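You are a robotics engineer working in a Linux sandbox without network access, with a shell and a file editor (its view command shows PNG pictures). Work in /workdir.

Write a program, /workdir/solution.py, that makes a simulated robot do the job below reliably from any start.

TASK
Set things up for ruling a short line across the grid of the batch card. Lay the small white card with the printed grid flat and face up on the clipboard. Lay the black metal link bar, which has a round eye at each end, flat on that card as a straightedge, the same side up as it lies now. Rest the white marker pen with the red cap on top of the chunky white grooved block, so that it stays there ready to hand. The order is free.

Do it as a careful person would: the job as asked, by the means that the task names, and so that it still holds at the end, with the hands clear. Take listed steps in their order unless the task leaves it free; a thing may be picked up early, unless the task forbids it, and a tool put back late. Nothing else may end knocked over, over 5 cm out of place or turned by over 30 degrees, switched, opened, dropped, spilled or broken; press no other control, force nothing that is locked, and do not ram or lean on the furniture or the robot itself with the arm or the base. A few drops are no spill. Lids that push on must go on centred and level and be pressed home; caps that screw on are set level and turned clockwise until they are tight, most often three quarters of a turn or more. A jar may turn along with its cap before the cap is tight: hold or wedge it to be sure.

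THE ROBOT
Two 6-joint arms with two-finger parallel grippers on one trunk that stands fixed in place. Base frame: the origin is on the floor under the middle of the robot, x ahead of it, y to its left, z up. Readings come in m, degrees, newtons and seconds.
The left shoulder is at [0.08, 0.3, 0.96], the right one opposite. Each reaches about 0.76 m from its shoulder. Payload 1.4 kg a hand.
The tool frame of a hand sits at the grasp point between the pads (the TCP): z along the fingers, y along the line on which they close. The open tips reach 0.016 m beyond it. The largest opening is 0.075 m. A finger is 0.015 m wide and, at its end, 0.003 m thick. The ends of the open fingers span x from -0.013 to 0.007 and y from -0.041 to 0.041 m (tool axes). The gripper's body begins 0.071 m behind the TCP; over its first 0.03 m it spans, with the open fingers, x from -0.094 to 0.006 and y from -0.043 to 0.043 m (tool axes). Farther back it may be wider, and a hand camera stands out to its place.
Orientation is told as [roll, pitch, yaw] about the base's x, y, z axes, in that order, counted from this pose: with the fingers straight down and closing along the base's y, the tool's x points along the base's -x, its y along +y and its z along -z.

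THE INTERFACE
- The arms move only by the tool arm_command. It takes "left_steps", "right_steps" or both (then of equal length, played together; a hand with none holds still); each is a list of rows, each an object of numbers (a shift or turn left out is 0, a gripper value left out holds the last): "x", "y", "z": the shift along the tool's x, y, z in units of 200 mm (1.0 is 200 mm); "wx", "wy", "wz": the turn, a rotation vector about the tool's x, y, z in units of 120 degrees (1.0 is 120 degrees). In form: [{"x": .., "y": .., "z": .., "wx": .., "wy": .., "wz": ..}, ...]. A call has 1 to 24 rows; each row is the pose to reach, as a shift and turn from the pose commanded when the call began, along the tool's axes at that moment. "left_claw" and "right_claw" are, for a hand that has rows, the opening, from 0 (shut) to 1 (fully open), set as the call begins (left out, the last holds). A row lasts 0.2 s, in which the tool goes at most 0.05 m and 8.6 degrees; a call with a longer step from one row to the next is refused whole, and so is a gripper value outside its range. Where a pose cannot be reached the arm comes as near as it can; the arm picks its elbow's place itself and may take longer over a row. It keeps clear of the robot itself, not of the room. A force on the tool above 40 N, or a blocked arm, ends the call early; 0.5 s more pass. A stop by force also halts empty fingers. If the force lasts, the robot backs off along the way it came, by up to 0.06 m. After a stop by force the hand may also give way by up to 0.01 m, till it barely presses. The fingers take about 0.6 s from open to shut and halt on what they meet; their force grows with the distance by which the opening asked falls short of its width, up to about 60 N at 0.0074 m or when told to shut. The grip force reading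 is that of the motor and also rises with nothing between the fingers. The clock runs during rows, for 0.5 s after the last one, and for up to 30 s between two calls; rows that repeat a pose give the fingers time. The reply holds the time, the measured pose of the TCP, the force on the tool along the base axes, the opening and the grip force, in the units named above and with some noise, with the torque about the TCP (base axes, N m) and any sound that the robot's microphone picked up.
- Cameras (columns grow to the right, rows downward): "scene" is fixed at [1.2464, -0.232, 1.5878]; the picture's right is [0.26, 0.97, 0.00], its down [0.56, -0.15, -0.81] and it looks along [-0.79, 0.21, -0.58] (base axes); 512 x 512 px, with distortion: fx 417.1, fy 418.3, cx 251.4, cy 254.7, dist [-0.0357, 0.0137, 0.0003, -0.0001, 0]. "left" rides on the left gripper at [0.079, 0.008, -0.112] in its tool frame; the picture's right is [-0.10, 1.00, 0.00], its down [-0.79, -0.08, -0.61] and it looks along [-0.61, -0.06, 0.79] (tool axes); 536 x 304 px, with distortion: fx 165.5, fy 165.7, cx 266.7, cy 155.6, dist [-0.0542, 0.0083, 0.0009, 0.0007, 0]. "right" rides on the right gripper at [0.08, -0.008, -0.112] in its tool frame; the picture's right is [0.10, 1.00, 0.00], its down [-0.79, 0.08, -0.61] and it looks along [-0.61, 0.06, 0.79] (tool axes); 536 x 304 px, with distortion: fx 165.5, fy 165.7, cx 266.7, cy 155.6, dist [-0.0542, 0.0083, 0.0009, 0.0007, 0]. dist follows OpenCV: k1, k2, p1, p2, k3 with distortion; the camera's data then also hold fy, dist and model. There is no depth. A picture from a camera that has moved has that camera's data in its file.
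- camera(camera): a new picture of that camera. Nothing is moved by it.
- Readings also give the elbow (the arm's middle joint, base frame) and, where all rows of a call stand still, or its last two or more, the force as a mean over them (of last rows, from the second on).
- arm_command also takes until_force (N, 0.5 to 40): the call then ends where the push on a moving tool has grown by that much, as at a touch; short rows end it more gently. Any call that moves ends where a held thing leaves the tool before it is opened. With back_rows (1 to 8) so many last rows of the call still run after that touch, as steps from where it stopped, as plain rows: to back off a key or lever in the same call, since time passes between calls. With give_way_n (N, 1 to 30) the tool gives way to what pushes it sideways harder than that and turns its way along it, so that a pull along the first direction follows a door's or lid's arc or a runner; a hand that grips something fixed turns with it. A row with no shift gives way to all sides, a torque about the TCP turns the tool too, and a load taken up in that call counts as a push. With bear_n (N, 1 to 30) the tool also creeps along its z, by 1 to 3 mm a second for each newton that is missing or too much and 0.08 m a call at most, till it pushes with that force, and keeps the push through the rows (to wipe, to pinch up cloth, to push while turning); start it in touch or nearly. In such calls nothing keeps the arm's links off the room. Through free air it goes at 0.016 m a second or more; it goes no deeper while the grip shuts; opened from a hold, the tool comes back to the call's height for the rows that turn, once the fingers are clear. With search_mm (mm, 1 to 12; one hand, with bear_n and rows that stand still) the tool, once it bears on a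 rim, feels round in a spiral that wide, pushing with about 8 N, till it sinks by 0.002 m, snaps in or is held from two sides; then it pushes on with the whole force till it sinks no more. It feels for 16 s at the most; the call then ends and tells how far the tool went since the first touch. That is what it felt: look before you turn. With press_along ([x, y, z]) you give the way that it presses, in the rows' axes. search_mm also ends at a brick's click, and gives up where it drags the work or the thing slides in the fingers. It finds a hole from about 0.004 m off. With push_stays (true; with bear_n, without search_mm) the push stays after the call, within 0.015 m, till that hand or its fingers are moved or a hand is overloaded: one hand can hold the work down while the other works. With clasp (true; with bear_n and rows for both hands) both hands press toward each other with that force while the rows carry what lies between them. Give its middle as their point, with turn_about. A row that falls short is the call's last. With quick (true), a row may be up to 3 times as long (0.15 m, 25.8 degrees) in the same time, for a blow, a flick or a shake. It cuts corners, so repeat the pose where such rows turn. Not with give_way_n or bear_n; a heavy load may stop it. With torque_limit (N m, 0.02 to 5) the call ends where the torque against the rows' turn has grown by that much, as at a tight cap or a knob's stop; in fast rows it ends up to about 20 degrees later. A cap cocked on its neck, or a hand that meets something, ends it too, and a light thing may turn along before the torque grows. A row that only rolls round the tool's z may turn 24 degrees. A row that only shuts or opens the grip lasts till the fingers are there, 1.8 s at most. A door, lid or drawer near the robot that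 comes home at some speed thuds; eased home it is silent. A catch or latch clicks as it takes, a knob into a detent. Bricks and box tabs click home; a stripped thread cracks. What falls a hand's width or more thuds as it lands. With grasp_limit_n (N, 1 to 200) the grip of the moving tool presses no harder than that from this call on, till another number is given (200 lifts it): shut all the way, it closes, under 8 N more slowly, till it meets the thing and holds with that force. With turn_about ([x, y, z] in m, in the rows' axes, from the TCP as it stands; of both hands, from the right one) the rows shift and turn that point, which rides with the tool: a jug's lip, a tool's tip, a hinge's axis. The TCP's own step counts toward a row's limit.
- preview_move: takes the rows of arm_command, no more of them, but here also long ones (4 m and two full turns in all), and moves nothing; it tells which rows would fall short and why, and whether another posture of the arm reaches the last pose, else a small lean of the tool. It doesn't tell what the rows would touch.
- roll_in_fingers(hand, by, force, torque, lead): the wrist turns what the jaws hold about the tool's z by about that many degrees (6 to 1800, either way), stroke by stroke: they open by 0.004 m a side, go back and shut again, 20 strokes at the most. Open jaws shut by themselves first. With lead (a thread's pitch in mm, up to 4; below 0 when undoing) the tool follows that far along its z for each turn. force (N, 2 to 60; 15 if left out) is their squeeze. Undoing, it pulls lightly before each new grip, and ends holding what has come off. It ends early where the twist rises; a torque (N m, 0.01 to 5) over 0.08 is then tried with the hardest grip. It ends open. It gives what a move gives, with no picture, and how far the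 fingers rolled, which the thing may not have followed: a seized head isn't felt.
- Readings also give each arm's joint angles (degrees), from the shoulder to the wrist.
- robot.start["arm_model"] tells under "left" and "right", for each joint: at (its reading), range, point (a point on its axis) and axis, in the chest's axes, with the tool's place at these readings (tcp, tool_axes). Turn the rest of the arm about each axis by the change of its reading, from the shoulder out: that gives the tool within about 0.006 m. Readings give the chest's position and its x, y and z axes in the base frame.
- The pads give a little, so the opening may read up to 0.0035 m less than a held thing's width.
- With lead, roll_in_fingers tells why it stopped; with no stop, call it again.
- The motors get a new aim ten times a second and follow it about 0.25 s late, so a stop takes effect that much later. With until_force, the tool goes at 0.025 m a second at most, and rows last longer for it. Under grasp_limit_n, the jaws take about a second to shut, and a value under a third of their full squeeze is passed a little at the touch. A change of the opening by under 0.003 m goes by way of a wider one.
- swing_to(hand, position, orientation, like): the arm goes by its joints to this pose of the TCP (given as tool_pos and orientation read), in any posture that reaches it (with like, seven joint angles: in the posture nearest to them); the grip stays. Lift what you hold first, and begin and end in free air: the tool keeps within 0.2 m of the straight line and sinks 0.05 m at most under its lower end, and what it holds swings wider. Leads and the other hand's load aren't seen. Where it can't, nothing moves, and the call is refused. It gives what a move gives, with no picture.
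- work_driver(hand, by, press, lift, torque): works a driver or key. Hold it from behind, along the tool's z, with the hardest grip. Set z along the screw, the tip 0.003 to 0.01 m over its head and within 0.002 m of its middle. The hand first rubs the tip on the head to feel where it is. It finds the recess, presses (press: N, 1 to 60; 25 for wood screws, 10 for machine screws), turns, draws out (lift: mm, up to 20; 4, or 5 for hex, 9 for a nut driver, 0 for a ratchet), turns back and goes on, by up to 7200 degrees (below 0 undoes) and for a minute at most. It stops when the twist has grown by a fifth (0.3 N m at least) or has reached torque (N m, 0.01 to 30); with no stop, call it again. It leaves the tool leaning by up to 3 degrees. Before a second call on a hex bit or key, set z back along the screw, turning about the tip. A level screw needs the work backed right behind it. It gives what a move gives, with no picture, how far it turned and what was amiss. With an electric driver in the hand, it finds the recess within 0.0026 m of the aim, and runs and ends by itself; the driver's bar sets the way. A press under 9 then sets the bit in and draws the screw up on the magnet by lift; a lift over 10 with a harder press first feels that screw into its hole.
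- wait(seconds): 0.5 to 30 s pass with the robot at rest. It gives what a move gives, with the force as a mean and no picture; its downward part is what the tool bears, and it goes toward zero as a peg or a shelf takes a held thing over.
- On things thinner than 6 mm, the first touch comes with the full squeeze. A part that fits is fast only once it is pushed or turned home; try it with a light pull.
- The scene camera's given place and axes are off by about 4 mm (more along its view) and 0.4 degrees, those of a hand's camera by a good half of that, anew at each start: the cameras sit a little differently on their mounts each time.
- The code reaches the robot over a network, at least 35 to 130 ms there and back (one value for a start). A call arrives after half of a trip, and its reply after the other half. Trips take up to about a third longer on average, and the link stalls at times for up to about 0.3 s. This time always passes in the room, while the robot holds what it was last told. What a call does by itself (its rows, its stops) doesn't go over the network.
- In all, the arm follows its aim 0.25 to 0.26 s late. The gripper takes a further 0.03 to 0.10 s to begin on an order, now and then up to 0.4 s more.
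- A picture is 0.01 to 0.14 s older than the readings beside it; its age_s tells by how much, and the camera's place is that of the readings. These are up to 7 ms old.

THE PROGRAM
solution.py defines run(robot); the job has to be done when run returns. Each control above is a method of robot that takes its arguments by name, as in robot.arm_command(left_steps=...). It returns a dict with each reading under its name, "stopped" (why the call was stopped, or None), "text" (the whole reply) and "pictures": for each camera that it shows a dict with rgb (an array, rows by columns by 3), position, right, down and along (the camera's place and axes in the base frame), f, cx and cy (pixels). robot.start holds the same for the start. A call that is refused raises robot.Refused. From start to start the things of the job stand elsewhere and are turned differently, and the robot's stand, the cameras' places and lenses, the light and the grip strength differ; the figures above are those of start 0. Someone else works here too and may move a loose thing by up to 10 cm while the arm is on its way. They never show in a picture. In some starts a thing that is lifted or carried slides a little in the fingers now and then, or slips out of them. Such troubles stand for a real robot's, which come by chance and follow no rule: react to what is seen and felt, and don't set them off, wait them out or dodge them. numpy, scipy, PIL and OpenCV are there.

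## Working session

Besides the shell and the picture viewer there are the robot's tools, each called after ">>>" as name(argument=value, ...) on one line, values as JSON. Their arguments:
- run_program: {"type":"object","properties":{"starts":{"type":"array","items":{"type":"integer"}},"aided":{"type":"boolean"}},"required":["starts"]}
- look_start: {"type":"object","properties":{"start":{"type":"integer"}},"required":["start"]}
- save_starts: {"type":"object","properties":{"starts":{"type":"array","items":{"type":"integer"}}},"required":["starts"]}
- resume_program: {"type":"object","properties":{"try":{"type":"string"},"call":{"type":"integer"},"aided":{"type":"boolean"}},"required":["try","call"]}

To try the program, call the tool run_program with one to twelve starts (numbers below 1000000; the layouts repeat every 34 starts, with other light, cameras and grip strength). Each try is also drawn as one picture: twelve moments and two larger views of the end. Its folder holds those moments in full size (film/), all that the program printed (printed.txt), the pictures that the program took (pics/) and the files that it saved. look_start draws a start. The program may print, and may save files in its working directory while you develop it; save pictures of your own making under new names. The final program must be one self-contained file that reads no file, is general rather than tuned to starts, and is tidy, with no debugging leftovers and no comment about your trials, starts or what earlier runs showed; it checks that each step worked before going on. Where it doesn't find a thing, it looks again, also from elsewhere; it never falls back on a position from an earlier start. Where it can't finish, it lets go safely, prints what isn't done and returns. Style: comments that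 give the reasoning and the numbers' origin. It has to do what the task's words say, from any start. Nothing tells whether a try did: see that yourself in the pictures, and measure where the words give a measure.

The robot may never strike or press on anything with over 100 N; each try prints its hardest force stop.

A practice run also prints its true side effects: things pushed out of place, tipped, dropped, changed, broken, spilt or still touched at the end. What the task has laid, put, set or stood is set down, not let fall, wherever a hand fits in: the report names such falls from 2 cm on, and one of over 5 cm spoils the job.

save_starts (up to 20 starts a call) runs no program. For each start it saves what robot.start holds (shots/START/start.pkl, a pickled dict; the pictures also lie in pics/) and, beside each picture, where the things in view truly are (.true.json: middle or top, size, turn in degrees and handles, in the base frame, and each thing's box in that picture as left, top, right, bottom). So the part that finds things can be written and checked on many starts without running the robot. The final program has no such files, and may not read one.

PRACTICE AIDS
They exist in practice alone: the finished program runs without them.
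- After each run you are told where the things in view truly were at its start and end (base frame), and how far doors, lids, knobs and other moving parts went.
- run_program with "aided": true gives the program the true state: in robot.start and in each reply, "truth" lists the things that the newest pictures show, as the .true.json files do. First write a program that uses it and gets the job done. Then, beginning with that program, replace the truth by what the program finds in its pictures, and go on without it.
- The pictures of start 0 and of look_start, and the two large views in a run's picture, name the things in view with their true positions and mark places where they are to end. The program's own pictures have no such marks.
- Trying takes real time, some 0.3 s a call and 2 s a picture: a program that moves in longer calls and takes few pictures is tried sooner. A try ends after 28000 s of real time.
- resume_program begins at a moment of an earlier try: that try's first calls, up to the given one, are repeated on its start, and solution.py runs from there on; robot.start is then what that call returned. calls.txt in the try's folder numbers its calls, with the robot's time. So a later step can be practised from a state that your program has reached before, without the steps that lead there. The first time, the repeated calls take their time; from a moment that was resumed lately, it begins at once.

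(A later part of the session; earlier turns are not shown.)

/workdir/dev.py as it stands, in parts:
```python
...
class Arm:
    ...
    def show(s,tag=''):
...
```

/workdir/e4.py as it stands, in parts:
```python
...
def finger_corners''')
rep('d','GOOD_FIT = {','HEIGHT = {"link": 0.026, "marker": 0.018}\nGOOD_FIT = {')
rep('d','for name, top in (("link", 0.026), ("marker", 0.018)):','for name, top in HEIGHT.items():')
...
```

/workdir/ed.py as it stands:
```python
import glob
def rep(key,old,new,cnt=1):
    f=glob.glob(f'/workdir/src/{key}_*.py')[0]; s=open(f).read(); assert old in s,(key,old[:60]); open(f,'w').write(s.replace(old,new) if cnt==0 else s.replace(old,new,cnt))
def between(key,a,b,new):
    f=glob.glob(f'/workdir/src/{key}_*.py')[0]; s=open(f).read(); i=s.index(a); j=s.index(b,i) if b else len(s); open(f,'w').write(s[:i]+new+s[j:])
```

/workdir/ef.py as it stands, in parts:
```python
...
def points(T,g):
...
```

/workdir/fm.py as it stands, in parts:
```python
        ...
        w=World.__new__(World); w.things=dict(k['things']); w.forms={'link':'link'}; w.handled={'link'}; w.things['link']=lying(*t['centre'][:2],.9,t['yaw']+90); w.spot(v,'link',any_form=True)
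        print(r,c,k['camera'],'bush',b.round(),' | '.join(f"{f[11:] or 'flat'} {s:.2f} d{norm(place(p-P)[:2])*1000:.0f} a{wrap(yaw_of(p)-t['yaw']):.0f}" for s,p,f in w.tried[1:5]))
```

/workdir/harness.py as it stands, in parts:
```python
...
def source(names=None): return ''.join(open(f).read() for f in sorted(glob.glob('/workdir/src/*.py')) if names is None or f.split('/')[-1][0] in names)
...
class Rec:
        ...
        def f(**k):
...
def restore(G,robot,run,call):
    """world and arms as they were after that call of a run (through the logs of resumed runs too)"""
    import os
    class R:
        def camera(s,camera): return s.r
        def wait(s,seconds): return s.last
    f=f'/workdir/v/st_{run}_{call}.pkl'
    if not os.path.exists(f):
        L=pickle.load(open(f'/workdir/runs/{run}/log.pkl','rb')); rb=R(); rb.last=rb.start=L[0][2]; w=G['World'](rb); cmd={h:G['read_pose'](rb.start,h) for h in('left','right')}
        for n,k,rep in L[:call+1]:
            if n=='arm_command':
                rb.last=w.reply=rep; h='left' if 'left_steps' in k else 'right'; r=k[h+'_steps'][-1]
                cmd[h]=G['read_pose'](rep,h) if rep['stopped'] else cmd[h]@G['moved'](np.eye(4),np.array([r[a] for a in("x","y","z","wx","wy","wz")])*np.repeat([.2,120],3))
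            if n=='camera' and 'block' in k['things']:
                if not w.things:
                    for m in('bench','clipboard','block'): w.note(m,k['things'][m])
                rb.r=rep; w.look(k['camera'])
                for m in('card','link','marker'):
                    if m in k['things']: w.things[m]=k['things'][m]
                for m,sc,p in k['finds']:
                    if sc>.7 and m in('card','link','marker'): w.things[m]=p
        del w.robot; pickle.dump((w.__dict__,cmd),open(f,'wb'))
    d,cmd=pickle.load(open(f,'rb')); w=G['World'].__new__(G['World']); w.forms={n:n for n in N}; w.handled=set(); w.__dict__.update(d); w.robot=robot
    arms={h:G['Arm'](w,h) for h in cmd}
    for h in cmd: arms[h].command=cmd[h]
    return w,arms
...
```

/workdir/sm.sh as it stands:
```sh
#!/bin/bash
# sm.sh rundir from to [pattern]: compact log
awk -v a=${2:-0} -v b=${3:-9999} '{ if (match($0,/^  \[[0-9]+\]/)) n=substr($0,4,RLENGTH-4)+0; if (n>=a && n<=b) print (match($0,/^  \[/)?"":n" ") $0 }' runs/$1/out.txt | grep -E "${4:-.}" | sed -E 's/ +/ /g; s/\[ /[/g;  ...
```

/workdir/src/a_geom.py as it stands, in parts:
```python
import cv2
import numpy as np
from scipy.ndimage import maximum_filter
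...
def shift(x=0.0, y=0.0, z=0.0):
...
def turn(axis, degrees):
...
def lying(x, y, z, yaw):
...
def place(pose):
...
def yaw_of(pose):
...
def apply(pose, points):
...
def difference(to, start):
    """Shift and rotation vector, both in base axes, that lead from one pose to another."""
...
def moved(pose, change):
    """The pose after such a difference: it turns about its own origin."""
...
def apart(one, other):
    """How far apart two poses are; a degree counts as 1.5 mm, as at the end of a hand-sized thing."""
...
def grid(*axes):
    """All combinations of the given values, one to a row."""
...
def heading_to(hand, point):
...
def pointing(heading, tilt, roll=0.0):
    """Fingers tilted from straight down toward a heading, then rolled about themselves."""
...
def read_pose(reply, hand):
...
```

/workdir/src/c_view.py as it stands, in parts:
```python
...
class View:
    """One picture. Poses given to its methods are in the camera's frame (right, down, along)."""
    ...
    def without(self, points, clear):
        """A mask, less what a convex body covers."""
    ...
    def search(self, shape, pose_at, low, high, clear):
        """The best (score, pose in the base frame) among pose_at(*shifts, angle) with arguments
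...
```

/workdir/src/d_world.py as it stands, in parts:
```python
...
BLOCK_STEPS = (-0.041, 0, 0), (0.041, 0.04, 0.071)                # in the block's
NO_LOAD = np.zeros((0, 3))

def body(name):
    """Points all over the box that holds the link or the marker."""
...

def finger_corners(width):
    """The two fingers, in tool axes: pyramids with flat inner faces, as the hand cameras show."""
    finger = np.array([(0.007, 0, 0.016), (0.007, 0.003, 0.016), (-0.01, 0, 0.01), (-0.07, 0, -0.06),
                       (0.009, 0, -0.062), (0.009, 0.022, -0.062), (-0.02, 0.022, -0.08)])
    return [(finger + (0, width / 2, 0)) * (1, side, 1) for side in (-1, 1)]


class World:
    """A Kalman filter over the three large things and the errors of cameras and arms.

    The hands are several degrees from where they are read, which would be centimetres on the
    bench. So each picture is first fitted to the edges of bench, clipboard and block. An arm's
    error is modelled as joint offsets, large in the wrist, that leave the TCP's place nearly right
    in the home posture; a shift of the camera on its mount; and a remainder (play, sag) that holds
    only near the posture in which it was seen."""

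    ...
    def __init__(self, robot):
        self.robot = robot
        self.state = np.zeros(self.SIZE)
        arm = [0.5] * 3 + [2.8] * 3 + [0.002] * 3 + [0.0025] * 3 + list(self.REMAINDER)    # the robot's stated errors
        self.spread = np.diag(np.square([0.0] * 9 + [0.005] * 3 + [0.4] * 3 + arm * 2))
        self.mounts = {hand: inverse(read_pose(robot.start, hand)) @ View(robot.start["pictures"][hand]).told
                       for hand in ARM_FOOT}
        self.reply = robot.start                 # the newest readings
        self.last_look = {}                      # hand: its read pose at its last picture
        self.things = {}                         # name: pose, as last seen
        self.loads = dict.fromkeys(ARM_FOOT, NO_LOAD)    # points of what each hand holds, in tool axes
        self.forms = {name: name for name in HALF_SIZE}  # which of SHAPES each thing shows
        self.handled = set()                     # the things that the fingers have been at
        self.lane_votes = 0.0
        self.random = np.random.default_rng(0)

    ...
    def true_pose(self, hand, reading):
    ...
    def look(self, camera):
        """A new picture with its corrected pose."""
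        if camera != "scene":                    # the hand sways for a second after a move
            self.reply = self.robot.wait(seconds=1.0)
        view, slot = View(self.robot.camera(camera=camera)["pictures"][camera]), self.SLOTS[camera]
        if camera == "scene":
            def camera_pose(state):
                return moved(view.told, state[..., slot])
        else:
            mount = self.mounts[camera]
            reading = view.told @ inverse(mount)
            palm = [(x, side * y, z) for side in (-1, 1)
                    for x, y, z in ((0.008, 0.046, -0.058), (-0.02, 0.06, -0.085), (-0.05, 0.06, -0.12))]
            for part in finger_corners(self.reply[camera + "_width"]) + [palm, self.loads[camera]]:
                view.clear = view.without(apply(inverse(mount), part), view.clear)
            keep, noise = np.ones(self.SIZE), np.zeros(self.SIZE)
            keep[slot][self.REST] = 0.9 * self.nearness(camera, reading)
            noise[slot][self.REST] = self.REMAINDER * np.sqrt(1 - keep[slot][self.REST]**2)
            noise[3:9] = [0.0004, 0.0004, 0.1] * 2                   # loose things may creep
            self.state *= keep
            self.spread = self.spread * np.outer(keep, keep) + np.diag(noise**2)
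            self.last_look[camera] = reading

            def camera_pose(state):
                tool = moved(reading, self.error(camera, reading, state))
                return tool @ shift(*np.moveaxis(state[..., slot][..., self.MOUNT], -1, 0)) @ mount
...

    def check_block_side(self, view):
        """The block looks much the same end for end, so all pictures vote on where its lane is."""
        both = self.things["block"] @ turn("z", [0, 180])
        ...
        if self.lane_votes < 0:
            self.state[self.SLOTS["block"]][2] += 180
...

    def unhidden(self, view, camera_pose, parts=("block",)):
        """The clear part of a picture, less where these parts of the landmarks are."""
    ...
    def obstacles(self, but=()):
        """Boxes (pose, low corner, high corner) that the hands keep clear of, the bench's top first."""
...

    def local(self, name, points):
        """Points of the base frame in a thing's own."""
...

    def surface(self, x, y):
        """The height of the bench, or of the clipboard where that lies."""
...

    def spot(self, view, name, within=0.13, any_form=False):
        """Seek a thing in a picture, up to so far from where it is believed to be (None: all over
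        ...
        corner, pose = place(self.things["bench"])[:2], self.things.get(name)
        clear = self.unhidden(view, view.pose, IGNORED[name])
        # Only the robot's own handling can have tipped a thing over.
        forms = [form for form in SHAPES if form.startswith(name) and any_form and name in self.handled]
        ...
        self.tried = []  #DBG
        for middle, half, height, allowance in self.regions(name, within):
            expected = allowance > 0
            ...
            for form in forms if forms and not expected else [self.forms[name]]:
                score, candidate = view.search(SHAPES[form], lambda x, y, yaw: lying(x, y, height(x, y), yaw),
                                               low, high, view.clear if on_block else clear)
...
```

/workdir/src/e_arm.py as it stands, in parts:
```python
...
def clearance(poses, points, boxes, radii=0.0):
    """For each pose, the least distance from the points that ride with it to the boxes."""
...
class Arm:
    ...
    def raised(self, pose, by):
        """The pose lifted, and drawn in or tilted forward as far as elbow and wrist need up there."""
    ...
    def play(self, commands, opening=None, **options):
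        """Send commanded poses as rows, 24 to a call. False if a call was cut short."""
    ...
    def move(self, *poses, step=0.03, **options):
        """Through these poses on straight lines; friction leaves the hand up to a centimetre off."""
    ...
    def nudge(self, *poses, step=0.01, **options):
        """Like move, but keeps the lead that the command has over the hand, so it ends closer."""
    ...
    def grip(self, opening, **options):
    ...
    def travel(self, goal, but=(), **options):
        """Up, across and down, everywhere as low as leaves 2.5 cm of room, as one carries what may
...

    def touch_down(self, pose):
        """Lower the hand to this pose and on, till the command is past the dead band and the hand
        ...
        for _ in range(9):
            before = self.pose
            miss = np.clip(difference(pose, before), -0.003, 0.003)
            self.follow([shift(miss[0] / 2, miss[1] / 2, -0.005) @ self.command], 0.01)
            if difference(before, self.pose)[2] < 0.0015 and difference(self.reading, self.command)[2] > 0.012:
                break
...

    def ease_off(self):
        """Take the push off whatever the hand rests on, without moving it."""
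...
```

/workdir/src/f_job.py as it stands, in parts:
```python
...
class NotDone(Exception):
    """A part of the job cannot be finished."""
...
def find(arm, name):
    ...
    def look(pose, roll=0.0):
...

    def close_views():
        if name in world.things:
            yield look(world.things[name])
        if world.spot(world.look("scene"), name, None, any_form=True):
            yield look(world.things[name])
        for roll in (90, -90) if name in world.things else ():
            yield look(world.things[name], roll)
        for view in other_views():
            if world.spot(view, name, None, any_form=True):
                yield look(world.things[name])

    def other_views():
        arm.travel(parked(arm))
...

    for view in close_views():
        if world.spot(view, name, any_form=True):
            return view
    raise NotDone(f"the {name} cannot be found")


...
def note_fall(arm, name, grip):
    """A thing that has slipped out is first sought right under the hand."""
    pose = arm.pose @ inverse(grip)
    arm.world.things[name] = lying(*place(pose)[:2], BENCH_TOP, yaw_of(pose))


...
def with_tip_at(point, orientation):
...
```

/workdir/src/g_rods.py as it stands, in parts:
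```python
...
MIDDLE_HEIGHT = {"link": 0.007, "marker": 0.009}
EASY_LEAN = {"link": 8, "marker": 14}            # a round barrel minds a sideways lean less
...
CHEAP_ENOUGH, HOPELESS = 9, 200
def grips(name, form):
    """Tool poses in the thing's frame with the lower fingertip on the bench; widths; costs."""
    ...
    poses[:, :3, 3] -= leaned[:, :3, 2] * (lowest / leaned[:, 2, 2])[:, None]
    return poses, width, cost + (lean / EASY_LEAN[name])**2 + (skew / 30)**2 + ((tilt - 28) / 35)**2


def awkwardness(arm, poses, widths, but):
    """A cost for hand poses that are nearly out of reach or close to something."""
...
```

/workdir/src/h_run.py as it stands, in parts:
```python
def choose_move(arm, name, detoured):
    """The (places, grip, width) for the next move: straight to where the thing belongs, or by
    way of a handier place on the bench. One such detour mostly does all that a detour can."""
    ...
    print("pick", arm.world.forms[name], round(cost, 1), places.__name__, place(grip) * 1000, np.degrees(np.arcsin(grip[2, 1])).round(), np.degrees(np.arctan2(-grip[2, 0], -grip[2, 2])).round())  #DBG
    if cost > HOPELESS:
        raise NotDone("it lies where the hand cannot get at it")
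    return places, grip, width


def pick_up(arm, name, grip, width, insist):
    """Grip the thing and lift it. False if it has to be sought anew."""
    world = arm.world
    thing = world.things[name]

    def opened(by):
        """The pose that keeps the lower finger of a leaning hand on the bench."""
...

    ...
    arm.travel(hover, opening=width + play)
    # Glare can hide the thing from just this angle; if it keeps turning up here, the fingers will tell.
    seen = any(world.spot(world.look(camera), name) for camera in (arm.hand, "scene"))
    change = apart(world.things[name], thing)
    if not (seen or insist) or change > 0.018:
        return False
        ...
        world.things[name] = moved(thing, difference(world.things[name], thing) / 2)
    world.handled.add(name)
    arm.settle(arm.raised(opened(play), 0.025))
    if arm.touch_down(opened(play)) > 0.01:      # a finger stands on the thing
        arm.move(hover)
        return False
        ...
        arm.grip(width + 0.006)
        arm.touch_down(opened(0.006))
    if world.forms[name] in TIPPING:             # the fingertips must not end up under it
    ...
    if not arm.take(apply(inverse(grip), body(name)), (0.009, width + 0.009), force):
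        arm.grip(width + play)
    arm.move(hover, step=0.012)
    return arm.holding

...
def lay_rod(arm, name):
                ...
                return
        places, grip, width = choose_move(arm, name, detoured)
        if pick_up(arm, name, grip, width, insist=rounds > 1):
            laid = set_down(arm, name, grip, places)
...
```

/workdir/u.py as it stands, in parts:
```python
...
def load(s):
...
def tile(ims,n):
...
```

```bash
cd /workdir && grep -n 'surface\|CLIP\|BLOCK_STEPS\|BLOCK_TOP\|PAPER_TOP\|HEIGHT\b' src/*.py | cut -c1-140; cat res.py; cat bench2.py | head -40
```

```text
src/d_world.py:7:PAPER_TOP, BLOCK_TOP = 0.904, 0.958
src/d_world.py:10:HEIGHT = {"block": 0.058, "link": 0.026, "marker": 0.018}
src/d_world.py:35:CLIP = (-0.052, 0.115, 0), (0.052, 0.16, 0.019)                   # in the clipboard's frame
src/d_world.py:36:BLOCK_STEPS = (-0.041, 0, 0), (0.041, 0.04, 0.071)                # in the block's
src/d_world.py:43:    return grid(np.linspace(-x, x, 7), [-y, y], [0, HEIGHT[name]])
src/d_world.py:223:        for name, top in HEIGHT.items():
src/d_world.py:228:            boxes.append((self.things["block"], *BLOCK_STEPS))
src/d_world.py:230:            boxes.append((self.things["clipboard"], *CLIP))
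src/d_world.py:237:    def surface(self, x, y):
src/d_world.py:240:        return np.where((abs(points[..., :2]) < HALF_SIZE["clipboard"]).all(-1), PAPER_TOP, BENCH_TOP)
src/d_world.py:246:        surface = self.surface if name not in self.SLOTS else lambda x, y: BENCH_TOP
src/d_world.py:250:                yield place(pose)[:2], within or 0.13, surface, 0.0
src/d_world.py:252:            yield place(self.things["block"])[:2], (0.1, 0.04), lambda x, y: BLOCK_TOP, -0.03
src/d_world.py:256:                yield (corner + (0.16, (left + right) / 2), (0.16, (left - right) / 2), surface,
src/d_world.py:273:            on_block = np.max(height(*middle[:, None])) > BLOCK_TOP - 0.02
src/f_job.py:224:    board = lying(*place(board)[:2], PAPER_TOP, wrap(yaw_of(board), 180))
src/f_job.py:334:            flat = past_rim.max() < 0 and clearance(np.eye(4), face, [(np.eye(4), *CLIP)]) > 0
src/g_rods.py:18:MIDDLE_HEIGHT = {"link": 0.007, "marker": 0.009}
src/g_rods.py:29:    leaned = lying(along, 0, MIDDLE_HEIGHT[name], end + skew) @ turn("x", lean)
src/g_rods.py:56:    return world.things["block"] @ lying(x, -0.02, BLOCK_TOP - BENCH_TOP, end), (x / 0.035)**2
# res.py RUN CALL 'code' : writes solution.py for resume_program
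import sys,textwrap
from harness import *
import harness
exec(source()); harness.restore(globals(),None,sys.argv[1],int(sys.argv[2]))
open('solution.py','w').write(f'''import sys; sys.path.insert(0,'/workdir')
import harness
open('all.py','w').write(harness.source())
exec(compile(harness.source(),'all.py','exec'))
def exp(world,left,right):
    left.calibrated=right.calibrated=True
{textwrap.indent(sys.argv[3],'    ')}
def run(robot): harness.resumed(globals(),robot,{sys.argv[1]!r},{sys.argv[2]},exp)
''')
# tight and wide search on views in which the program sought the thing
import os; os.environ['OMP_NUM_THREADS']=os.environ['OPENBLAS_NUM_THREADS']='1'
from harness import *
exec(source('abcd')); cv2.setNumThreads(1)
from multiprocessing import Pool
D=[d for f in sys.argv[1].split(',') for d in pickle.load(open(f'v/{f}.pkl','rb'))]
for n in GOOD_FIT: GOOD_FIT[n]=2
def one(a):
    i,n=a; d=D[i]; v=View(d['pic']); v.pose=d['pose']; v.clear=np.float32(d['clear']); w=World.__new__(World); w.things={k:d['things'][k] for k in('bench','clipboard','block')}
    t=d['T'][N[n]]; z=t['foot_top_z'][0]; P=w.things[n]=lying(*t['centre'][:2],z,t['yaw']) if n not in w.SLOTS else w.things[n]; w.spot(v,n); (s0,p0),(s1,p1)=w.tried
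    return d['tag'],s0,(place(inverse(P)@p0)*1e3)[:2]*np.sign(P[0,0]),s1,apart(p1,P)<.03
with Pool(2) as pool:
  for n in sys.argv[2:]:
    seen={}
    for i,d in enumerate(D):
        if N[n] in d['T'] and (n in d.get('finds',[]) or d['cam']=='scene') and d['T'][N[n]].get('tilt',0)<3: seen.setdefault((d['tag'].split('.')[0],*np.round(place(d['pose'])/.03)),i)
    R=pool.map(one,[(i,n) for i in seen.values()]); E=np.array([r[2] for r in R])
    print(n,len(R),'tight',np.percentile([r[1] for r in R],[5,25,50]).round(2).tolist(),'err',E.mean(0),E.std(0),'lowest',[f'{r[0]}:{r[1]:.2f}' for r in sorted(R,key=lambda r:r[1])[:8]])
    print('   wide missed',[f'{r[0]}:{r[1]:.2f}/{r[3]:.2f}' for r in R if not r[4]][:16],flush=True)
```

```bash
cd /workdir && cat > e.py <<'E'
from ed import *
rep('d','HEIGHT = {"block": 0.058, "link": 0.026, "marker": 0.018}','HEIGHT = {"link": 0.026, "marker": 0.018}')
between('d','CLIP = (-0.052','NO_LOAD =','''# What else a thing may lie on, as boxes in their landmark's frame, the lower ones first.
CLIP = (-0.052, 0.115, 0), (0.052, 0.16, 0.017)
SOLIDS = [("clipboard", (-0.114, -0.16, 0), (0.114, 0.16, 0.004)),
          ("clipboard", *CLIP),
          ("block", (-0.109, -0.04, 0), (0.109, 0.04, 0.058)),
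          ("block", (-0.041, -0.003, 0), (0.041, 0.04, 0.065)),
          ("block", (-0.019, 0.008, 0), (0.019, 0.04, 0.071))]
''')
between('d','        for name, top in HEIGHT.items():','    def local(','''        for name, top in HEIGHT.items():
            if name in self.things and name not in but:
                x, y = HALF_SIZE[name]
                boxes.append((self.things[name], (-x, -y, 0), (x, y, top)))
        return boxes + [(self.things[name], low, high) for name, low, high in SOLIDS[1:]
                        if name in self.things and name not in but]

''')
between('d','    def surface(self','    def spot(','''    def surface(self, points):
        """The height of whatever is uppermost at these points."""
        height = np.full(points.shape[:-1], BENCH_TOP)
        for name, low, high in SOLIDS:
            x, y, _ = np.moveaxis(self.local(name, points), -1, 0)
            height[(x > low[0]) & (x < high[0]) & (y > low[1]) & (y < high[1])] = BENCH_TOP + high[2]
        return height

    def resting(self, name, x, y, yaw):
        """The poses in which a thing comes to rest there: on those two points under its middle
        line, one in each half, that hold its middle highest."""
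        if name in self.SLOTS:
            return lying(x, y, BENCH_TOP, yaw)
        along = np.array([0.2, 0.55, 0.9]) * HALF_SIZE[name][0]
        back, front = (self.surface(apply(lying(x, y, 0, yaw), grid(end * along, 0, 0))) for end in (-1, 1))
        slopes = ((front[:, None] - back[..., None]) / (along + along[:, None])).reshape(len(x), -1)
        heights = np.tile(front, 3) - slopes * np.tile(along, 3)
        best = range(len(x)), heights.argmax(1)
        return lying(x, y, heights[best], yaw) @ turn("y", -np.degrees(np.arctan(slopes[best])))

    def regions(self, name, within):
        """Where to seek a thing, as (middle, half size, on the block, allowance), the likeliest first.
        Where it is expected, part of it will do; where it has no business, it has to show clearly."""
        corner, pose = place(self.things["bench"])[:2], self.things.get(name)
        if pose is not None:
            yield place(pose)[:2], 0.012, place(pose)[2] > BLOCK_TOP - 0.02, 0.15
            if within != 0:
                yield place(pose)[:2], within or 0.13, False, 0.0
        if name in self.handled and within != 0:
            yield place(self.things["block"])[:2], (0.1, 0.04), True, -0.03
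        if pose is None or within is None:
            for index in np.argsort(abs(np.arange(len(STRETCHES)) - USUAL_STRETCH[name])):
                right, left = STRETCHES[index]
                yield (corner + (0.16, (left + right) / 2), (0.16, (left - right) / 2), False,
                       0.0 if index == USUAL_STRETCH[name] else -0.06)

''')
rep('d','for middle, half, height, allowance in','for middle, half, on_block, allowance in')
rep('d','''            on_block = np.max(height(*middle[:, None])) > BLOCK_TOP - 0.02
''','')
rep('d','lambda x, y, yaw: lying(x, y, height(x, y), yaw),','lambda x, y, yaw: self.resting(name, x, y, yaw),')
rep('f','''    pose = arm.pose @ inverse(grip)
    arm.world.things[name] = lying(*place(pose)[:2], BENCH_TOP, yaw_of(pose))''','''    pose = arm.pose @ inverse(grip)
    arm.world.things[name] = arm.world.resting(name, *grid(*place(pose)[:2], yaw_of(pose)).T)[0]''')
# touch_down with a depth
rep('e','def touch_down(self, pose):','def touch_down(self, pose, deepest=0.04):')
rep('e','''            before = self.pose
            miss = np.clip(''','''            before = self.pose
            if difference(pose, before)[2] > deepest:
                break
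            miss = np.clip(''')
rep('h','''    if arm.touch_down(opened(play)) > 0.01:      # a finger stands on the thing
''','''    deepest = 0.04 * (place(thing)[2] < PAPER_TOP + 0.003)       # beside a thing that lies higher there may be no floor
    if arm.touch_down(opened(play), deepest) > 0.01:             # a finger stands on something
''')
rep('h','arm.touch_down(opened(0.006))','arm.touch_down(opened(0.006), deepest)')
rep('h','''        arm.grip(width + play)
    arm.move(hover, step=0.012)''','''        arm.grip(arm.width + 0.012)
    arm.move(hover, step=0.012)''')
# leaning grips on the flat link
rep('g','''    return poses, width, cost + (lean / EASY_LEAN[name])**2 + (skew / 30)**2 + ((tilt - 28) / 35)**2
''','''    if name == "link":                           # the upper finger has to meet the lower half of its flank
        cost += (np.maximum(width * abs(poses[:, 2, 1]) - MIDDLE_HEIGHT[name], 0) / 0.0005)**2
    return poses, width, cost + (lean / EASY_LEAN[name])**2 + (skew / 30)**2 + ((tilt - 28) / 35)**2
''')
s=open('src/g_rods.py').read().rstrip('\n')+'''


def plan_shove(arm, name):
    """A stroke of the shut fingertips that swings one end of the thing round to where it is
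    much easier to grip, or None."""
    world, thing = arm.world, arm.world.things[name]
    poses, widths, costs = grips(name, world.forms[name])
    poses, widths, costs = (values[costs < 25] for values in (poses, widths, costs))
    swerve, tilt, roll = grid(range(-30, 31, 15), range(25, 66, 10), range(-90, 91, 45)).T
    orientations = pointing(heading_to(arm.hand, place(thing)) + swerve, tilt, roll)

    def grip_cost(pose):
        return (costs + awkwardness(arm, pose @ poses, widths + 0.018, [name])).min()

    least, best = min(grip_cost(thing) - 6, HOPELESS), None
    for end, way, angle in grid([-1, 1], [-1, 1], [25, 45, 70]):
        # Pushed 45 mm from its middle, a rod of this length turns about a point 30 mm to the
        # other side. The fingers come down 15 degrees, or 2 cm, short of it.
        swing = thing @ shift(-end * 0.03) @ turn("z", way * np.linspace(-15, angle, 7)) @ shift(end * 0.03)
        inside = world.local("bench", place(swing))[-1, :2] * (1, -1)
        if inside.min() < 0.03 or clearance(swing[3:], body(name), world.obstacles([name])[1:]).min() < 0:
            continue
        strokes = with_tip_at(apply(swing, [(end * 0.045, -end * way * 0.016, 0)]), orientations)
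        cost = (awkwardness(arm, strokes, 0, [name]).max(0) + awkwardness(arm, strokes[0], 0, ())
                + (tilt + abs(swerve) + abs(roll) + angle) / 100 + grip_cost(swing[-1]))
        print("  shove", end, way, angle, least.__round__(1), cost.min().round(1), swerve[cost.argmin()], tilt[cost.argmin()], roll[cost.argmin()])  #DBG
        if cost.min() < least:
            least, best = cost.min(), strokes[:, cost.argmin()]
    return best

'''
open('src/g_rods.py','w').write(s)
rep('h','''    """The (places, grip, width) for the next move''','''    """The (cost, places, grip, width) for the next move''')
rep('h','''    if cost > HOPELESS:
        raise NotDone("it lies where the hand cannot get at it")
    return places, grip, width
''','''    return cost, places, grip, width


def still_there(arm, name, insist):
    """Look at the thing from just above it. False if it has been moved meanwhile."""
    world, thing = arm.world, arm.world.things[name]
    # Glare can hide the thing from just this angle; if it keeps turning up here, the fingers will tell.
    seen = any(world.spot(world.look(camera), name) for camera in (arm.hand, "scene"))
    change = apart(world.things[name], thing)
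    if change < 0.008:                           # that is noise, and the mean of two looks has less
        world.things[name] = moved(thing, difference(world.things[name], thing) / 2)
    return (seen or insist) and change < 0.018


def shove(arm, name, stroke, insist):
    arm.travel(arm.raised(stroke[0], 0.04), opening=0.002)
    if still_there(arm, name, insist):
        rest = arm.touch_down(stroke[0])
        arm.ease_off()
        if rest < 0.008:                         # else the fingers stand on something
            arm.nudge(*shift(z=rest) @ stroke, step=0.006)
        arm.move(arm.raised(arm.pose, 0.04), step=0.015)
''')
between('h','    # Glare can hide the thing from just this angle; if it keeps turning up here, the fingers will tell.\n    seen = any(world.spot(world.look(camera), name) for camera in (arm.hand, "scene"))\n    change = apart(world.things[name], thing)\n    if not (seen','    world.handled.add','''    if not still_there(arm, name, insist):
        return False
''')
rep('h','''    world = arm.world
    thing = world.things[name]

    def opened''','''    world = arm.world

    def opened''')
rep('h','place(thing)[2] < PAPER_TOP + 0.003)       # beside','place(world.things[name])[2] < PAPER_TOP + 0.003)       # beside')
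rep('h','''        places, grip, width = choose_move(arm, name, detoured)
        if pick_up(''','''        cost, places, grip, width = choose_move(arm, name, detoured)
        stroke = plan_shove(arm, name) if cost > CHEAP_ENOUGH and place(world.things[name])[2] < PAPER_TOP + 0.003 else None
        if stroke is not None:
            shove(arm, name, stroke, insist=rounds > 1)
        elif cost > HOPELESS:
            raise NotDone("it lies where the hand cannot get at it")
        elif pick_up(''')
E
python e.py; sed -i 's/w.tried\[1:5\]/w.tried[1:]/' fm.py; time python fm.py 029_start40:161,162,165,168,143 028_start28:120,121,124,127,131,133,136,142
```

```text
029_start40 161 left bush [45.  1.  4.] flat 0.57 d128 a-162 | left 0.65 d95 a42 | right 0.63 d99 a13 | down 0.68 d95 a43 | flat 0.72 d2 a-0 | left 0.61 d14 a-180 | right 0.63 d7 a-2 | down 0.66 d4 a179
029_start40 162 scene bush [45.  1.  4.] flat 0.54 d151 a113 | left 0.56 d146 a-66 | right 0.51 d143 a-66 | down 0.52 d81 a-179 | flat 0.82 d6 a-0 | left 0.71 d109 a13 | right 0.70 d106 a13 | down 0.78 d104 a13
029_start40 165 left bush [45.  1.  4.] flat 0.58 d109 a-152 | left 0.53 d93 a46 | right 0.51 d101 a-132 | down 0.57 d84 a22 | flat 0.73 d3 a-2 | left 0.61 d31 a7 | right 0.63 d8 a-176 | down 0.67 d8 a-179
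029_start40 168 left bush [45.  1.  4.] flat 0.54 d128 a-123 | left 0.53 d101 a20 | right 0.53 d101 a19 | down 0.56 d101 a17 | flat 0.58 d115 a-41 | left 0.64 d113 a-45 | right 0.61 d120 a157 | down 0.56 d5 a-180
029_start40 143 left bush [44.  0. 13.] flat 0.84 d1 a0 | left 0.70 d10 a176 | right 0.70 d9 a9 | down 0.77 d15 a175
028_start28 120 left bush [ 43.  -1. -13.] flat 0.56 d67 a-6 | left 0.62 d137 a-71 | right 0.63 d122 a94 | down 0.59 d126 a93 | flat 0.49 d164 a-172 | left 0.48 d141 a-176 | right 0.45 d139 a-175 | down 0.44 d75 a-64
028_start28 121 scene bush [ 43.  -1. -13.] flat 0.61 d22 a8 | left 0.57 d3 a-176 | right 0.50 d4 a-178 | down 0.50 d2 a-169 | flat 0.55 d129 a-56 | left 0.59 d131 a40 | right 0.64 d39 a-124 | down 0.55 d118 a-140
028_start28 124 left bush [ 43.  -1. -13.] flat 0.53 d42 a-54 | left 0.48 d74 a14 | right 0.52 d60 a1 | down 0.48 d32 a-21 | flat 0.51 d71 a-31 | left 0.50 d39 a-1 | right 0.62 d59 a0 | down 0.55 d149 a-122
028_start28 127 left bush [ 43.  -1. -13.] flat 0.49 d116 a-101 | left 0.48 d70 a-162 | right 0.49 d8 a5 | down 0.51 d8 a3 | flat 0.51 d98 a174 | left 0.60 d102 a-17 | right 0.57 d101 a-17 | down 0.57 d133 a8
028_start28 131 left bush [ 43.  -1. -13.] flat 0.57 d26 a-16 | left 0.53 d31 a10 | right 0.54 d24 a-15 | down 0.61 d61 a21 | flat 0.38 d109 a-72 | left 0.45 d100 a-72 | right 0.46 d108 a-64 | down 0.42 d123 a-79
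028_start28 133 scene bush [ 43.  -1. -13.] flat 0.61 d22 a9 | left 0.56 d4 a-176 | right 0.50 d4 a-177 | down 0.50 d2 a-169 | flat 0.56 d129 a-56 | left 0.57 d127 a41 | right 0.57 d123 a-136 | down 0.54 d119 a-140
028_start28 136 left bush [ 43.  -1. -13.] flat 0.54 d48 a-2 | left 0.55 d32 a-45 | right 0.55 d28 a-21 | down 0.62 d29 a-30 | flat 0.55 d43 a79 | left 0.65 d48 a164 | right 0.58 d36 a164 | down 0.64 d47 a165
028_start28 142 left bush [ 43.  -1. -13.] flat 0.52 d52 a167 | left 0.58 d129 a-71 | right 0.57 d117 a100 | down 0.52 d126 a-64 | flat 0.52 d72 a125 | left 0.55 d134 a-174 | right 0.54 d54 a178 | down 0.46 d135 a4
real	0m41.070s
user	0m40.899s
sys	0m0.172s
```

```bash
cd /workdir && cat > e.py <<'E'
from ed import *
between('d','def finger_corners(width):','class World','''def finger_corners(width):
    """The two fingers, in tool axes: pyramids with flat inner faces, as the hand cameras show."""
    finger = np.array([(0.007, 0, 0.016), (0.007, 0.003, 0.016), (-0.01, 0, 0.01), (-0.07, 0, -0.06),
                       (0.009, 0, -0.062), (0.009, 0.022, -0.062), (-0.02, 0.022, -0.08)])
    return [(finger + (0, width / 2, 0)) * (1, side, 1) for side in (-1, 1)]


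# What else of a hand is in the picture, for its own camera and for the scene camera.
PALM = [(x, side * y, z) for side in (-1, 1)
        for x, y, z in ((0.008, 0.046, -0.058), (-0.02, 0.06, -0.085), (-0.05, 0.06, -0.12))]
WHOLE_HAND = np.vstack([grid([-0.094, 0.006], [-0.045, 0.045], [-0.06, -0.24]), grid(0.09, [-0.03, 0.03], -0.112)])


''')
between('d','        if camera == "scene":\n            def camera_pose','            keep, noise =','''        if camera == "scene":
            def camera_pose(state):
                return moved(view.told, state[..., slot])

            for hand in ARM_FOOT:
                tool = self.true_pose(hand, read_pose(self.reply, hand))
                if place(tool)[2] > BENCH_TOP:
                    self.mask_hand(view, hand, inverse(view.told) @ tool, WHOLE_HAND)
        else:
            mount = self.mounts[camera]
            reading = view.told @ inverse(mount)
            self.mask_hand(view, camera, inverse(mount), PALM)
''')
rep('d','''    def check_block_side(''','''    def mask_hand(self, view, hand, tool, housing):
        for part in finger_corners(self.reply[hand + "_width"]) + [housing, self.loads[hand]]:
            view.clear = view.without(apply(tool, part), view.clear)

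    def check_block_side(''')
E
python e.py; cat > t.py <<'E'
# scores of the link forms on the bare clip
from harness import *
exec(source('abcd'))
def sc(r,c):
    L=pickle.load(open(f'runs/{r}/log.pkl','rb'))
    for c in c or [i for i,(n,k,rep) in enumerate(L) if n=='camera' and k['camera'] in('left','scene') and any(f[0]=='card' for f in k['finds'])][:2]:
        n,k,rep=L[c]; v=View(rep['pictures'][k['camera']]); v.pose=k['pose']; w=World.__new__(World); w.things=dict(k['things'])
        if k['camera']!='scene':
            w.reply=L[c-1][2]; w.loads={'left':NO_LOAD}; w.mask_hand(v,'left',inverse(v.told)@read_pose(w.reply,'left'),PALM)
        p=place(w.things['clipboard']@shift(0,.137))[:2]; clear=w.unhidden(v,v.pose)
        R=[v.search(SHAPES[f],lambda x,y,a:w.resting('link',x,y,a),(*p-.04,0),(*p+.04,355),clear) for f in SHAPES if f.startswith('link')]
        print(r,c,k['camera'],' | '.join(f'{s:.2f} {(place(P)*1000).astype(int)} {yaw_of(P):.0f}' for s,P in R))
for s in (8,20,41,43,45,46): sc(f'029_start{s}',None)
sc('028_start28',[120,121,124,127,131,136,142])
E
python t.py; RAW=1 python ov.py 028_start28:120,121,124,127,131,142
```

```text
029_start8 5 scene 0.59 [638 122 917] -178 | 0.64 [647 130 917] 1 | 0.55 [647 130 917] 7 | 0.63 [648 132 917] 7
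029_start8 113 left 0.55 [662  83 912] 98 | 0.61 [616 123 917] -177 | 0.59 [617 122 917] -172 | 0.56 [614 125 917] -176
029_start20 5 scene 0.47 [716 165 948] -37 | 0.47 [700 144 917] 8 | 0.48 [706 159 937] -165 | 0.47 [695 142 917] 2
029_start20 114 left 0.55 [649 124 917] 4 | 0.57 [662 125 917] -175 | 0.59 [659 124 917] -177 | 0.60 [655 124 917] -175
029_start41 5 scene 0.47 [671 148 910] -174 | 0.50 [565 151 900] -177 | 0.51 [645 153 902] 169 | 0.51 [644 153 902] 169
029_start41 121 left 0.55 [579 124 917] -3 | 0.64 [599 132 917] -176 | 0.63 [602 129 917] -171 | 0.68 [599 133 917] -176
029_start43 5 scene 0.56 [625 138 917] -176 | 0.58 [644 139 917] 3 | 0.56 [681 144 913] -167 | 0.57 [584 150 902] 9
029_start43 82 left 0.59 [623 116 917] 2 | 0.69 [615 114 917] -175 | 0.67 [615 114 917] -176 | 0.67 [612 114 917] -176
029_start45 5 scene 0.65 [645  96 917] 12 | 0.71 [658  89 917] 0 | 0.66 [656  90 917] -179 | 0.77 [662  89 917] -3
029_start45 83 left 0.54 [680 108 917] 66 | 0.57 [627 121 917] 7 | 0.57 [615 120 917] 7 | 0.55 [606 121 917] -177
029_start46 5 scene 0.53 [592  61 913] 148 | 0.60 [602  57 917] -6 | 0.60 [593  57 914] -12 | 0.64 [590  56 914] -13
029_start46 83 left 0.57 [675  74 914] 3 | 0.61 [621  68 917] 4 | 0.65 [622  69 917] -176 | 0.57 [624  68 917] -175
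028_start28 120 left 0.61 [576  67 917] -8 | 0.71 [564  70 917] 165 | 0.70 [568  69 917] 168 | 0.68 [559  72 917] -13
028_start28 121 scene 0.65 [562  87 937] 149 | 0.71 [565  71 917] -6 | 0.69 [561  72 917] 0 | 0.76 [558  76 917] 162
028_start28 124 left 0.61 [565  71 917] -7 | 0.64 [584  65 917] 161 | 0.65 [554  74 917] 162 | 0.70 [556  74 917] 164
028_start28 127 left 0.57 [580  64 917] -168 | 0.64 [559  75 917] -9 | 0.65 [560  74 917] 167 | 0.72 [561  74 917] 165
028_start28 131 left 0.64 [561  75 917] 159 | 0.72 [556  71 917] -13 | 0.69 [559  68 917] -179 | 0.79 [556  72 917] 166
028_start28 136 left 0.62 [555  68 917] 169 | 0.61 [564  86 937] -40 | 0.61 [565  84 932] 139 | 0.68 [562  74 917] 158
028_start28 142 left 0.65 [571  72 917] -10 | 0.71 [556  71 917] -16 | 0.70 [561  69 917] 171 | 0.75 [554  74 917] 165
```

View /workdir/v/a.png

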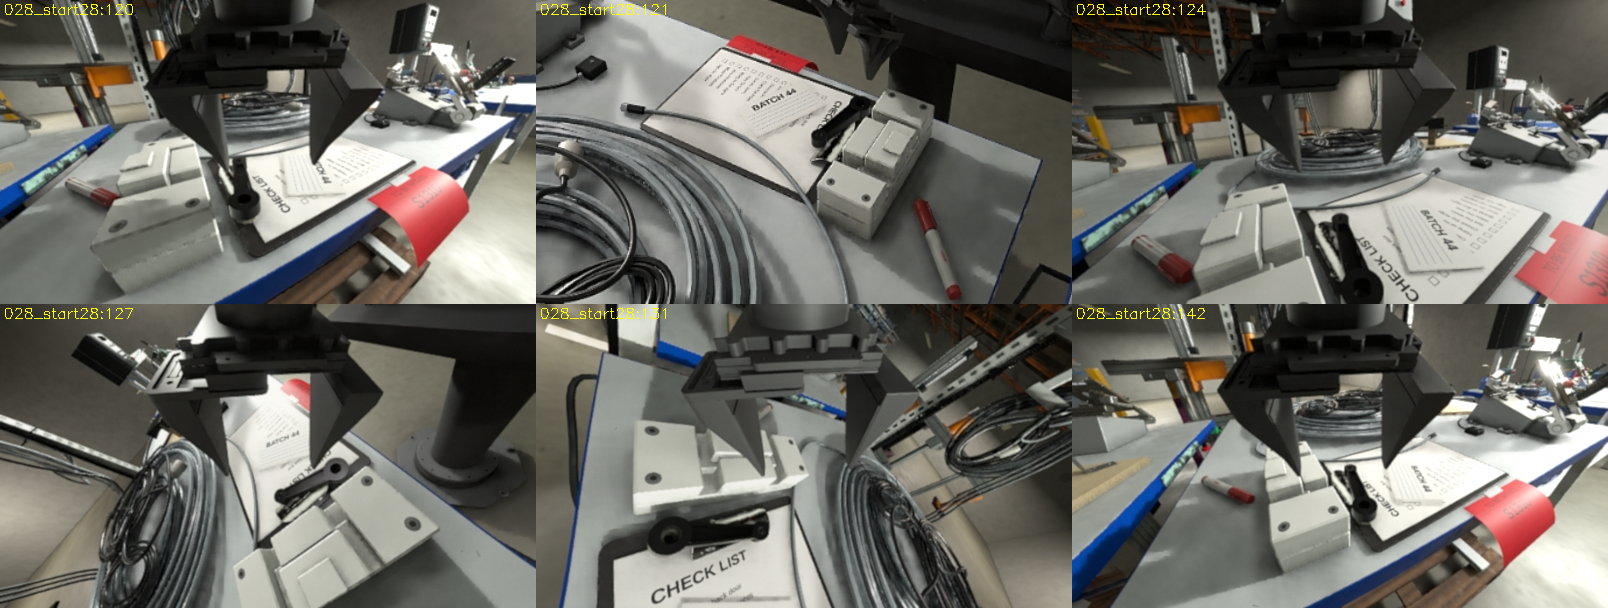

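```bash
cd /workdir && cat > e.py <<'E'
from ed import *
between('d','    def regions(self','    def spot(','''    def regions(self, name, within):
        """Where to seek a thing, as (middle, half size, parts to ignore, allowance), the likeliest first.
        Where it is expected, part of it will do; where it has no business, it has to show clearly."""
        corner, pose = place(self.things["bench"])[:2], self.things.get(name)
        if pose is not None and name not in self.fallen:
            yield place(pose)[:2], 0.012, ["block"] if place(pose)[2] < BLOCK_TOP - 0.03 else [], 0.15
        if pose is not None and within != 0:
            yield place(pose)[:2], within or 0.13, IGNORED[name], 0.0
        if name in self.handled and within != 0:
            yield place(self.things["block"])[:2], (0.1, 0.05), [], 0.0
            yield place(self.things["clipboard"] @ shift(y=0.137))[:2], (0.06, 0.03), ["block"], -0.02
        if pose is None or within is None:
            for index in np.argsort(abs(np.arange(len(STRETCHES)) - USUAL_STRETCH[name])):
                right, left = STRETCHES[index]
                yield (corner + (0.16, (left + right) / 2), (0.16, (left - right) / 2), IGNORED[name],
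                       0.0 if index == USUAL_STRETCH[name] else -0.06)

''')
rep('d','for middle, half, on_block, allowance in self.regions(name, within):\n            expected = allowance > 0\n','for middle, half, ignored, allowance in self.regions(name, within):\n            expected, clear = allowance > 0, self.unhidden(view, view.pose, ignored)\n')
rep('d','        clear = self.unhidden(view, view.pose, IGNORED[name])\n','')
rep('d','''lambda x, y, yaw: self.resting(name, x, y, yaw),
                                               low, high, view.clear if on_block else clear)''','partial(self.resting, name), low, high, clear)')
rep('a','import cv2\n','from functools import partial\n\nimport cv2\n')
rep('d','''        self.lane_votes = 0.0
''','''        self.fallen = set()                      # and those that have slipped out and are yet to be found
        self.lane_votes = 0.0
''')
rep('f','''yaw_of(pose)).T)[0]
''','''yaw_of(pose)).T)[0]
    arm.world.fallen.add(name)
''')
between('f','    def close_views():','    def other_views','''    def close_views():
        if name in world.things:
            yield look(world.things[name])
        if world.spot(world.look("scene"), name, None, any_form=True):
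            yield look(world.things[name])
        if name in world.things:
            yield from (look(world.things[name], roll) for roll in (90, -90))
        for view in other_views():
            if world.spot(view, name, None, any_form=True):
                yield from (look(world.things[name], roll) for roll in (0, 90, -90))

''')
rep('f','''        if world.spot(view, name, any_form=True):
            return view''','''        if world.spot(view, name, any_form=True):
            world.fallen.discard(name)
            return view''')
s=open('harness.py').read()
s=s.replace("w.handled=set();","w.handled=set(); w.fallen=set();")
s+='''
def drops(G,plan):
    """test rig: plan = {name: [share, ...]}; the fingers open at that share of successive long carries"""
    A=G['Arm']; play=A.play
    def p3(s,c,opening=None,**k):
        f=sys._getframe(1)
        while f and f.f_code.co_name!='bring_over': f=f.f_back
        if f and s.holding and plan.get(f.f_locals['name']) and len(c)>9 and ',' not in s.world.forms[f.f_locals['name']]:
            n=max(1,int(len(c)*plan[f.f_locals['name']].pop(0))); play(s,c[:n],opening,**k)
            s.world.loads[s.hand]=G['NO_LOAD']; play(s,c[n:n+2],s.width+.006); play(s,[s.command]*2,0); print('      TEST DROP'); return False
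        return play(s,c,opening,**k)
    A.play=p3
'''
open('harness.py','w').write(s)
E
python e.py; python res.py 029_start44 147 'left.move(left.raised(left.pose,.04)); lay_rod(left,"link")'
```

```text
(no output)
```

>>> resume_program(try="029_start44", call=147, aided=true)

```text
start 44: the program ran to its end; ended at 344 s after 66 calls; force stops 0; side effects: none; picture: runs/030_start44/film.png
truly, at the start (base frame, m): index card middle [0.588, -0.237, 0.901], turned 88.0 degrees; clipboard middle [0.636, 0.038, 0.91], turned 2.0 degrees; link arm middle [0.672, 0.422, 0.907], turned 27.0 degrees; marker pen middle [0.62, 0.35, 0.909], turned 0.0 degrees; white nest block middle [0.597, 0.283, 0.935], turned 180.0 degrees; red tag middle [0.493, -0.045, 0.879], turned 0.0 degrees; near fixture clamp middle [0.587, -0.487, 1.013], turned to 31.0 degrees (shut 0.0, open 95.0); near fixture swing stop middle [0.72, -0.363, 1.043], turned to -90.0 degrees (shut -90.0, open 0.0); round sensor connector middle [0.732, -0.126, 0.911], turned 7.0 degrees; sensor lead middle [0.781, -0.45, 0.931]; black link arm bush middle [0.711, 0.441, 0.92], slid to 0.0 (shut 0.0, open 0.01)
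truly, at the end (base frame, m): index card middle [0.61, 0.063, 0.906], turned 150.0 degrees; clipboard middle [0.635, 0.036, 0.91], turned 2.0 degrees; link arm middle [0.603, 0.067, 0.914], turned -29.0 degrees; marker pen middle [0.6, 0.297, 0.969], turned 0.0 degrees; white nest block middle [0.597, 0.283, 0.935], turned 180.0 degrees; black link arm bush middle [0.641, 0.047, 0.927], slid to 0.0 (shut 0.0, open 0.01); red tag middle [0.493, -0.045, 0.879], turned 0.0 degrees; thin grey lead middle [0.789, 0.177, 0.906]; round sensor connector middle [0.732, -0.127, 0.911], turned 8.0 degrees; near fixture clamp middle [0.587, -0.487, 1.013], turned to 31.0 degrees (shut 0.0, open 95.0); white plug middle [0.886, -0.109, 0.951], turned -5.0 degrees; near fixture swing stop middle [0.72, -0.363, 1.043], turned to -90.0 degrees (shut -90.0, open 0.0)
truly, parts that move: near fixture clamp turns from 0 (shut) to 95 (open) degrees: 31 at the start, 31 to 31 on the way, 31 at the end; near fixture swing stop turns from -90 (shut) to 0 (open) degrees: -90 at the start, -90 to -90 on the way, -90 at the end; black link arm bush slides from 0 (shut) to 10 (open) mm: 0 at the start, 0 to 0 on the way, 0 at the end
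```

```bash
cd /workdir && ./sm.sh 030_start44 0 200 | grep -v 'touch_down n1\|look left\|look_at' | cut -c1-130 | head -70
```

```text
 [1] 243s go/exp/move n3 [660 422 943] lead [1 -0 14] 1 F [0 0 -2] w 56 0 
4 spot card ok 0.76 [608 61 904] 150 err [2 -2] -0
7 spot link ok 0.79 [733 410 900] 32 err [-1 0] 0
7 pick link 13 final_places [-53 2 15] 0 48.0
7 shove -1 -1 25 7 42 -30 55 45.0
7 shove -1 1 25 7 144 -15 45 45.0
7 shove -1 1 45 7 64070 -30 55 45.0
7 shove -1 1 70 7 64152 -15 55 45.0
7 shove 1 -1 25 7 19 -15 55 90.0
7 shove 1 -1 45 7 46 -30 65 90.0
7 shove 1 -1 70 7 80 15 55 -90.0
7 shove 1 1 25 7 141 -30 65 90.0
7 shove 1 1 45 7 200 -30 65 90.0
7 shove 1 1 70 7 90 -30 65 90.0
 [8] 261s pick_up/travel/move n9 [675 385 961] lead [2 -2 -6] 0 F [-2 0 1] w 50 0 
10 spot link ok 0.78 [736 408 900] 32 err [1 -1] -0
 [11] 265s pick_up/settle/nudge n5 [685 382 938] lead [3 -2 -4] 0 F [-8 0 -2] w 50 0 
 [12] 266s pick_up/touch_down n5 [691 383 924] lead [0 -2 -9] 0 F [7 2 3] w 50 0 
 [18] 274s pick_up/take/grip n4 [692 382 914] lead [-3 -0 -14] 1 F [-4 -1 1] w 20 29 
 [19] 276s pick_up/move n9 [673 381 935] lead [4 1 19] 2 F [1 0 -3] w 20 29 
 [20] 280s bring_over/travel/move n16 [559 88 944] lead [2 -3 6] 1 F [7 -1 0] w 20 28 
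22 TRUE link=[0.589, 0.049, 0.93] y-53 t7
22 spot card ok 0.48 [607 62 904] 151 err [1 -1] 1
 [23] 283s set_down/settle/nudge n1 [559 86 933] lead [3 -3 13] 2 F [6 -2 0] w 20 29 
 [24] 285s set_down/touch_down n7 [561 84 928] lead [1 -1 -7] 0 F [0 0 2] w 20 29 
 [30] 290s set_down/ease_off n5 [569 82 921] lead [0 1 -1] 0 F [0 0 1] w 20 28 
32 TRUE link=[0.599, 0.04, 0.915] y-54 t2
 [33] 294s exp/set_down/grip n4 [569 82 921] lead [-0 0 -1] 0 F [-1 0 1] w 33 0 
 [34] 296s set_down/nudge n9 [567 82 959] lead [1 0 9] 1 F [-1 0 -2] w 33 0 
37 TRUE card=[0.605, 0.063, 0.906] y151 t0
37 TRUE link=[0.599, 0.04, 0.914] y-54 t0
37 spot link ok 0.83 [603 37 904] -54 err [4 -2] -0
37 pick link 0 final_places [1 0 16] 0 45.0
 [38] 307s pick_up/travel/move n10 [592 40 967] lead [0 1 -7] 0 F [0 -1 2] w 55 0 
40 spot link ok 0.81 [601 39 904] -54 err [2 -0] -0
 [41] 311s pick_up/settle/nudge n5 [599 39 946] lead [0 0 -8] 0 F [6 -3 2] w 55 0 
 [42] 312s pick_up/touch_down n5 [603 37 929] lead [0 0 -9] 0 F [0 1 3] w 55 0 
 [48] 320s pick_up/take/grip n4 [608 32 921] lead [-6 5 -16] 3 F [-3 0 1] w 21 15 
 [49] 323s pick_up/move n9 [590 41 941] lead [3 0 17] 2 F [-2 0 -3] w 20 15 
 [50] 326s bring_over/travel/move n10 [606 63 937] lead [2 -1 13] 1 F [7 -2 1] w 20 14 
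52 TRUE card=[0.607, 0.064, 0.906] y150 t0
52 TRUE link=[0.596, 0.071, 0.929] y-28 t3
52 spot card NO 0.31 [608 63 904] 151 err [1 -0] 1
 [53] look scene fit 0.58
53 spot card NO 0.48 [728 -71 904] -86 err [121 -135] 124
 [54] 329s set_down/settle/nudge n1 [608 63 935] lead [2 -2 12] 2 F [10 -3 0] w 20 14 
 [55] 331s set_down/touch_down n7 [609 62 925] lead [1 -1 -4] 0 F [-4 1 1] w 20 14 
 [59] 335s set_down/ease_off n3 [613 60 920] lead [-0 0 -0] 0 F [-3 2 -1] w 20 14 
61 TRUE card=[0.61, 0.063, 0.906] y150 t0
61 TRUE link=[0.603, 0.067, 0.915] y-29 t0
 [62] 338s exp/set_down/grip n4 [613 60 920] lead [-0 0 -0] 0 F [-2 2 -1] w 33 0 
 [63] 341s set_down/nudge n9 [612 60 965] lead [1 -0 3] 0 F [-11 4 -5] w 33 0 
66 spot link ok 0.83 [607 65 904] -29 err [4 -1] 0
66 spot card ok 0.47 [613 59 904] 147 err [3 -3] -3
```

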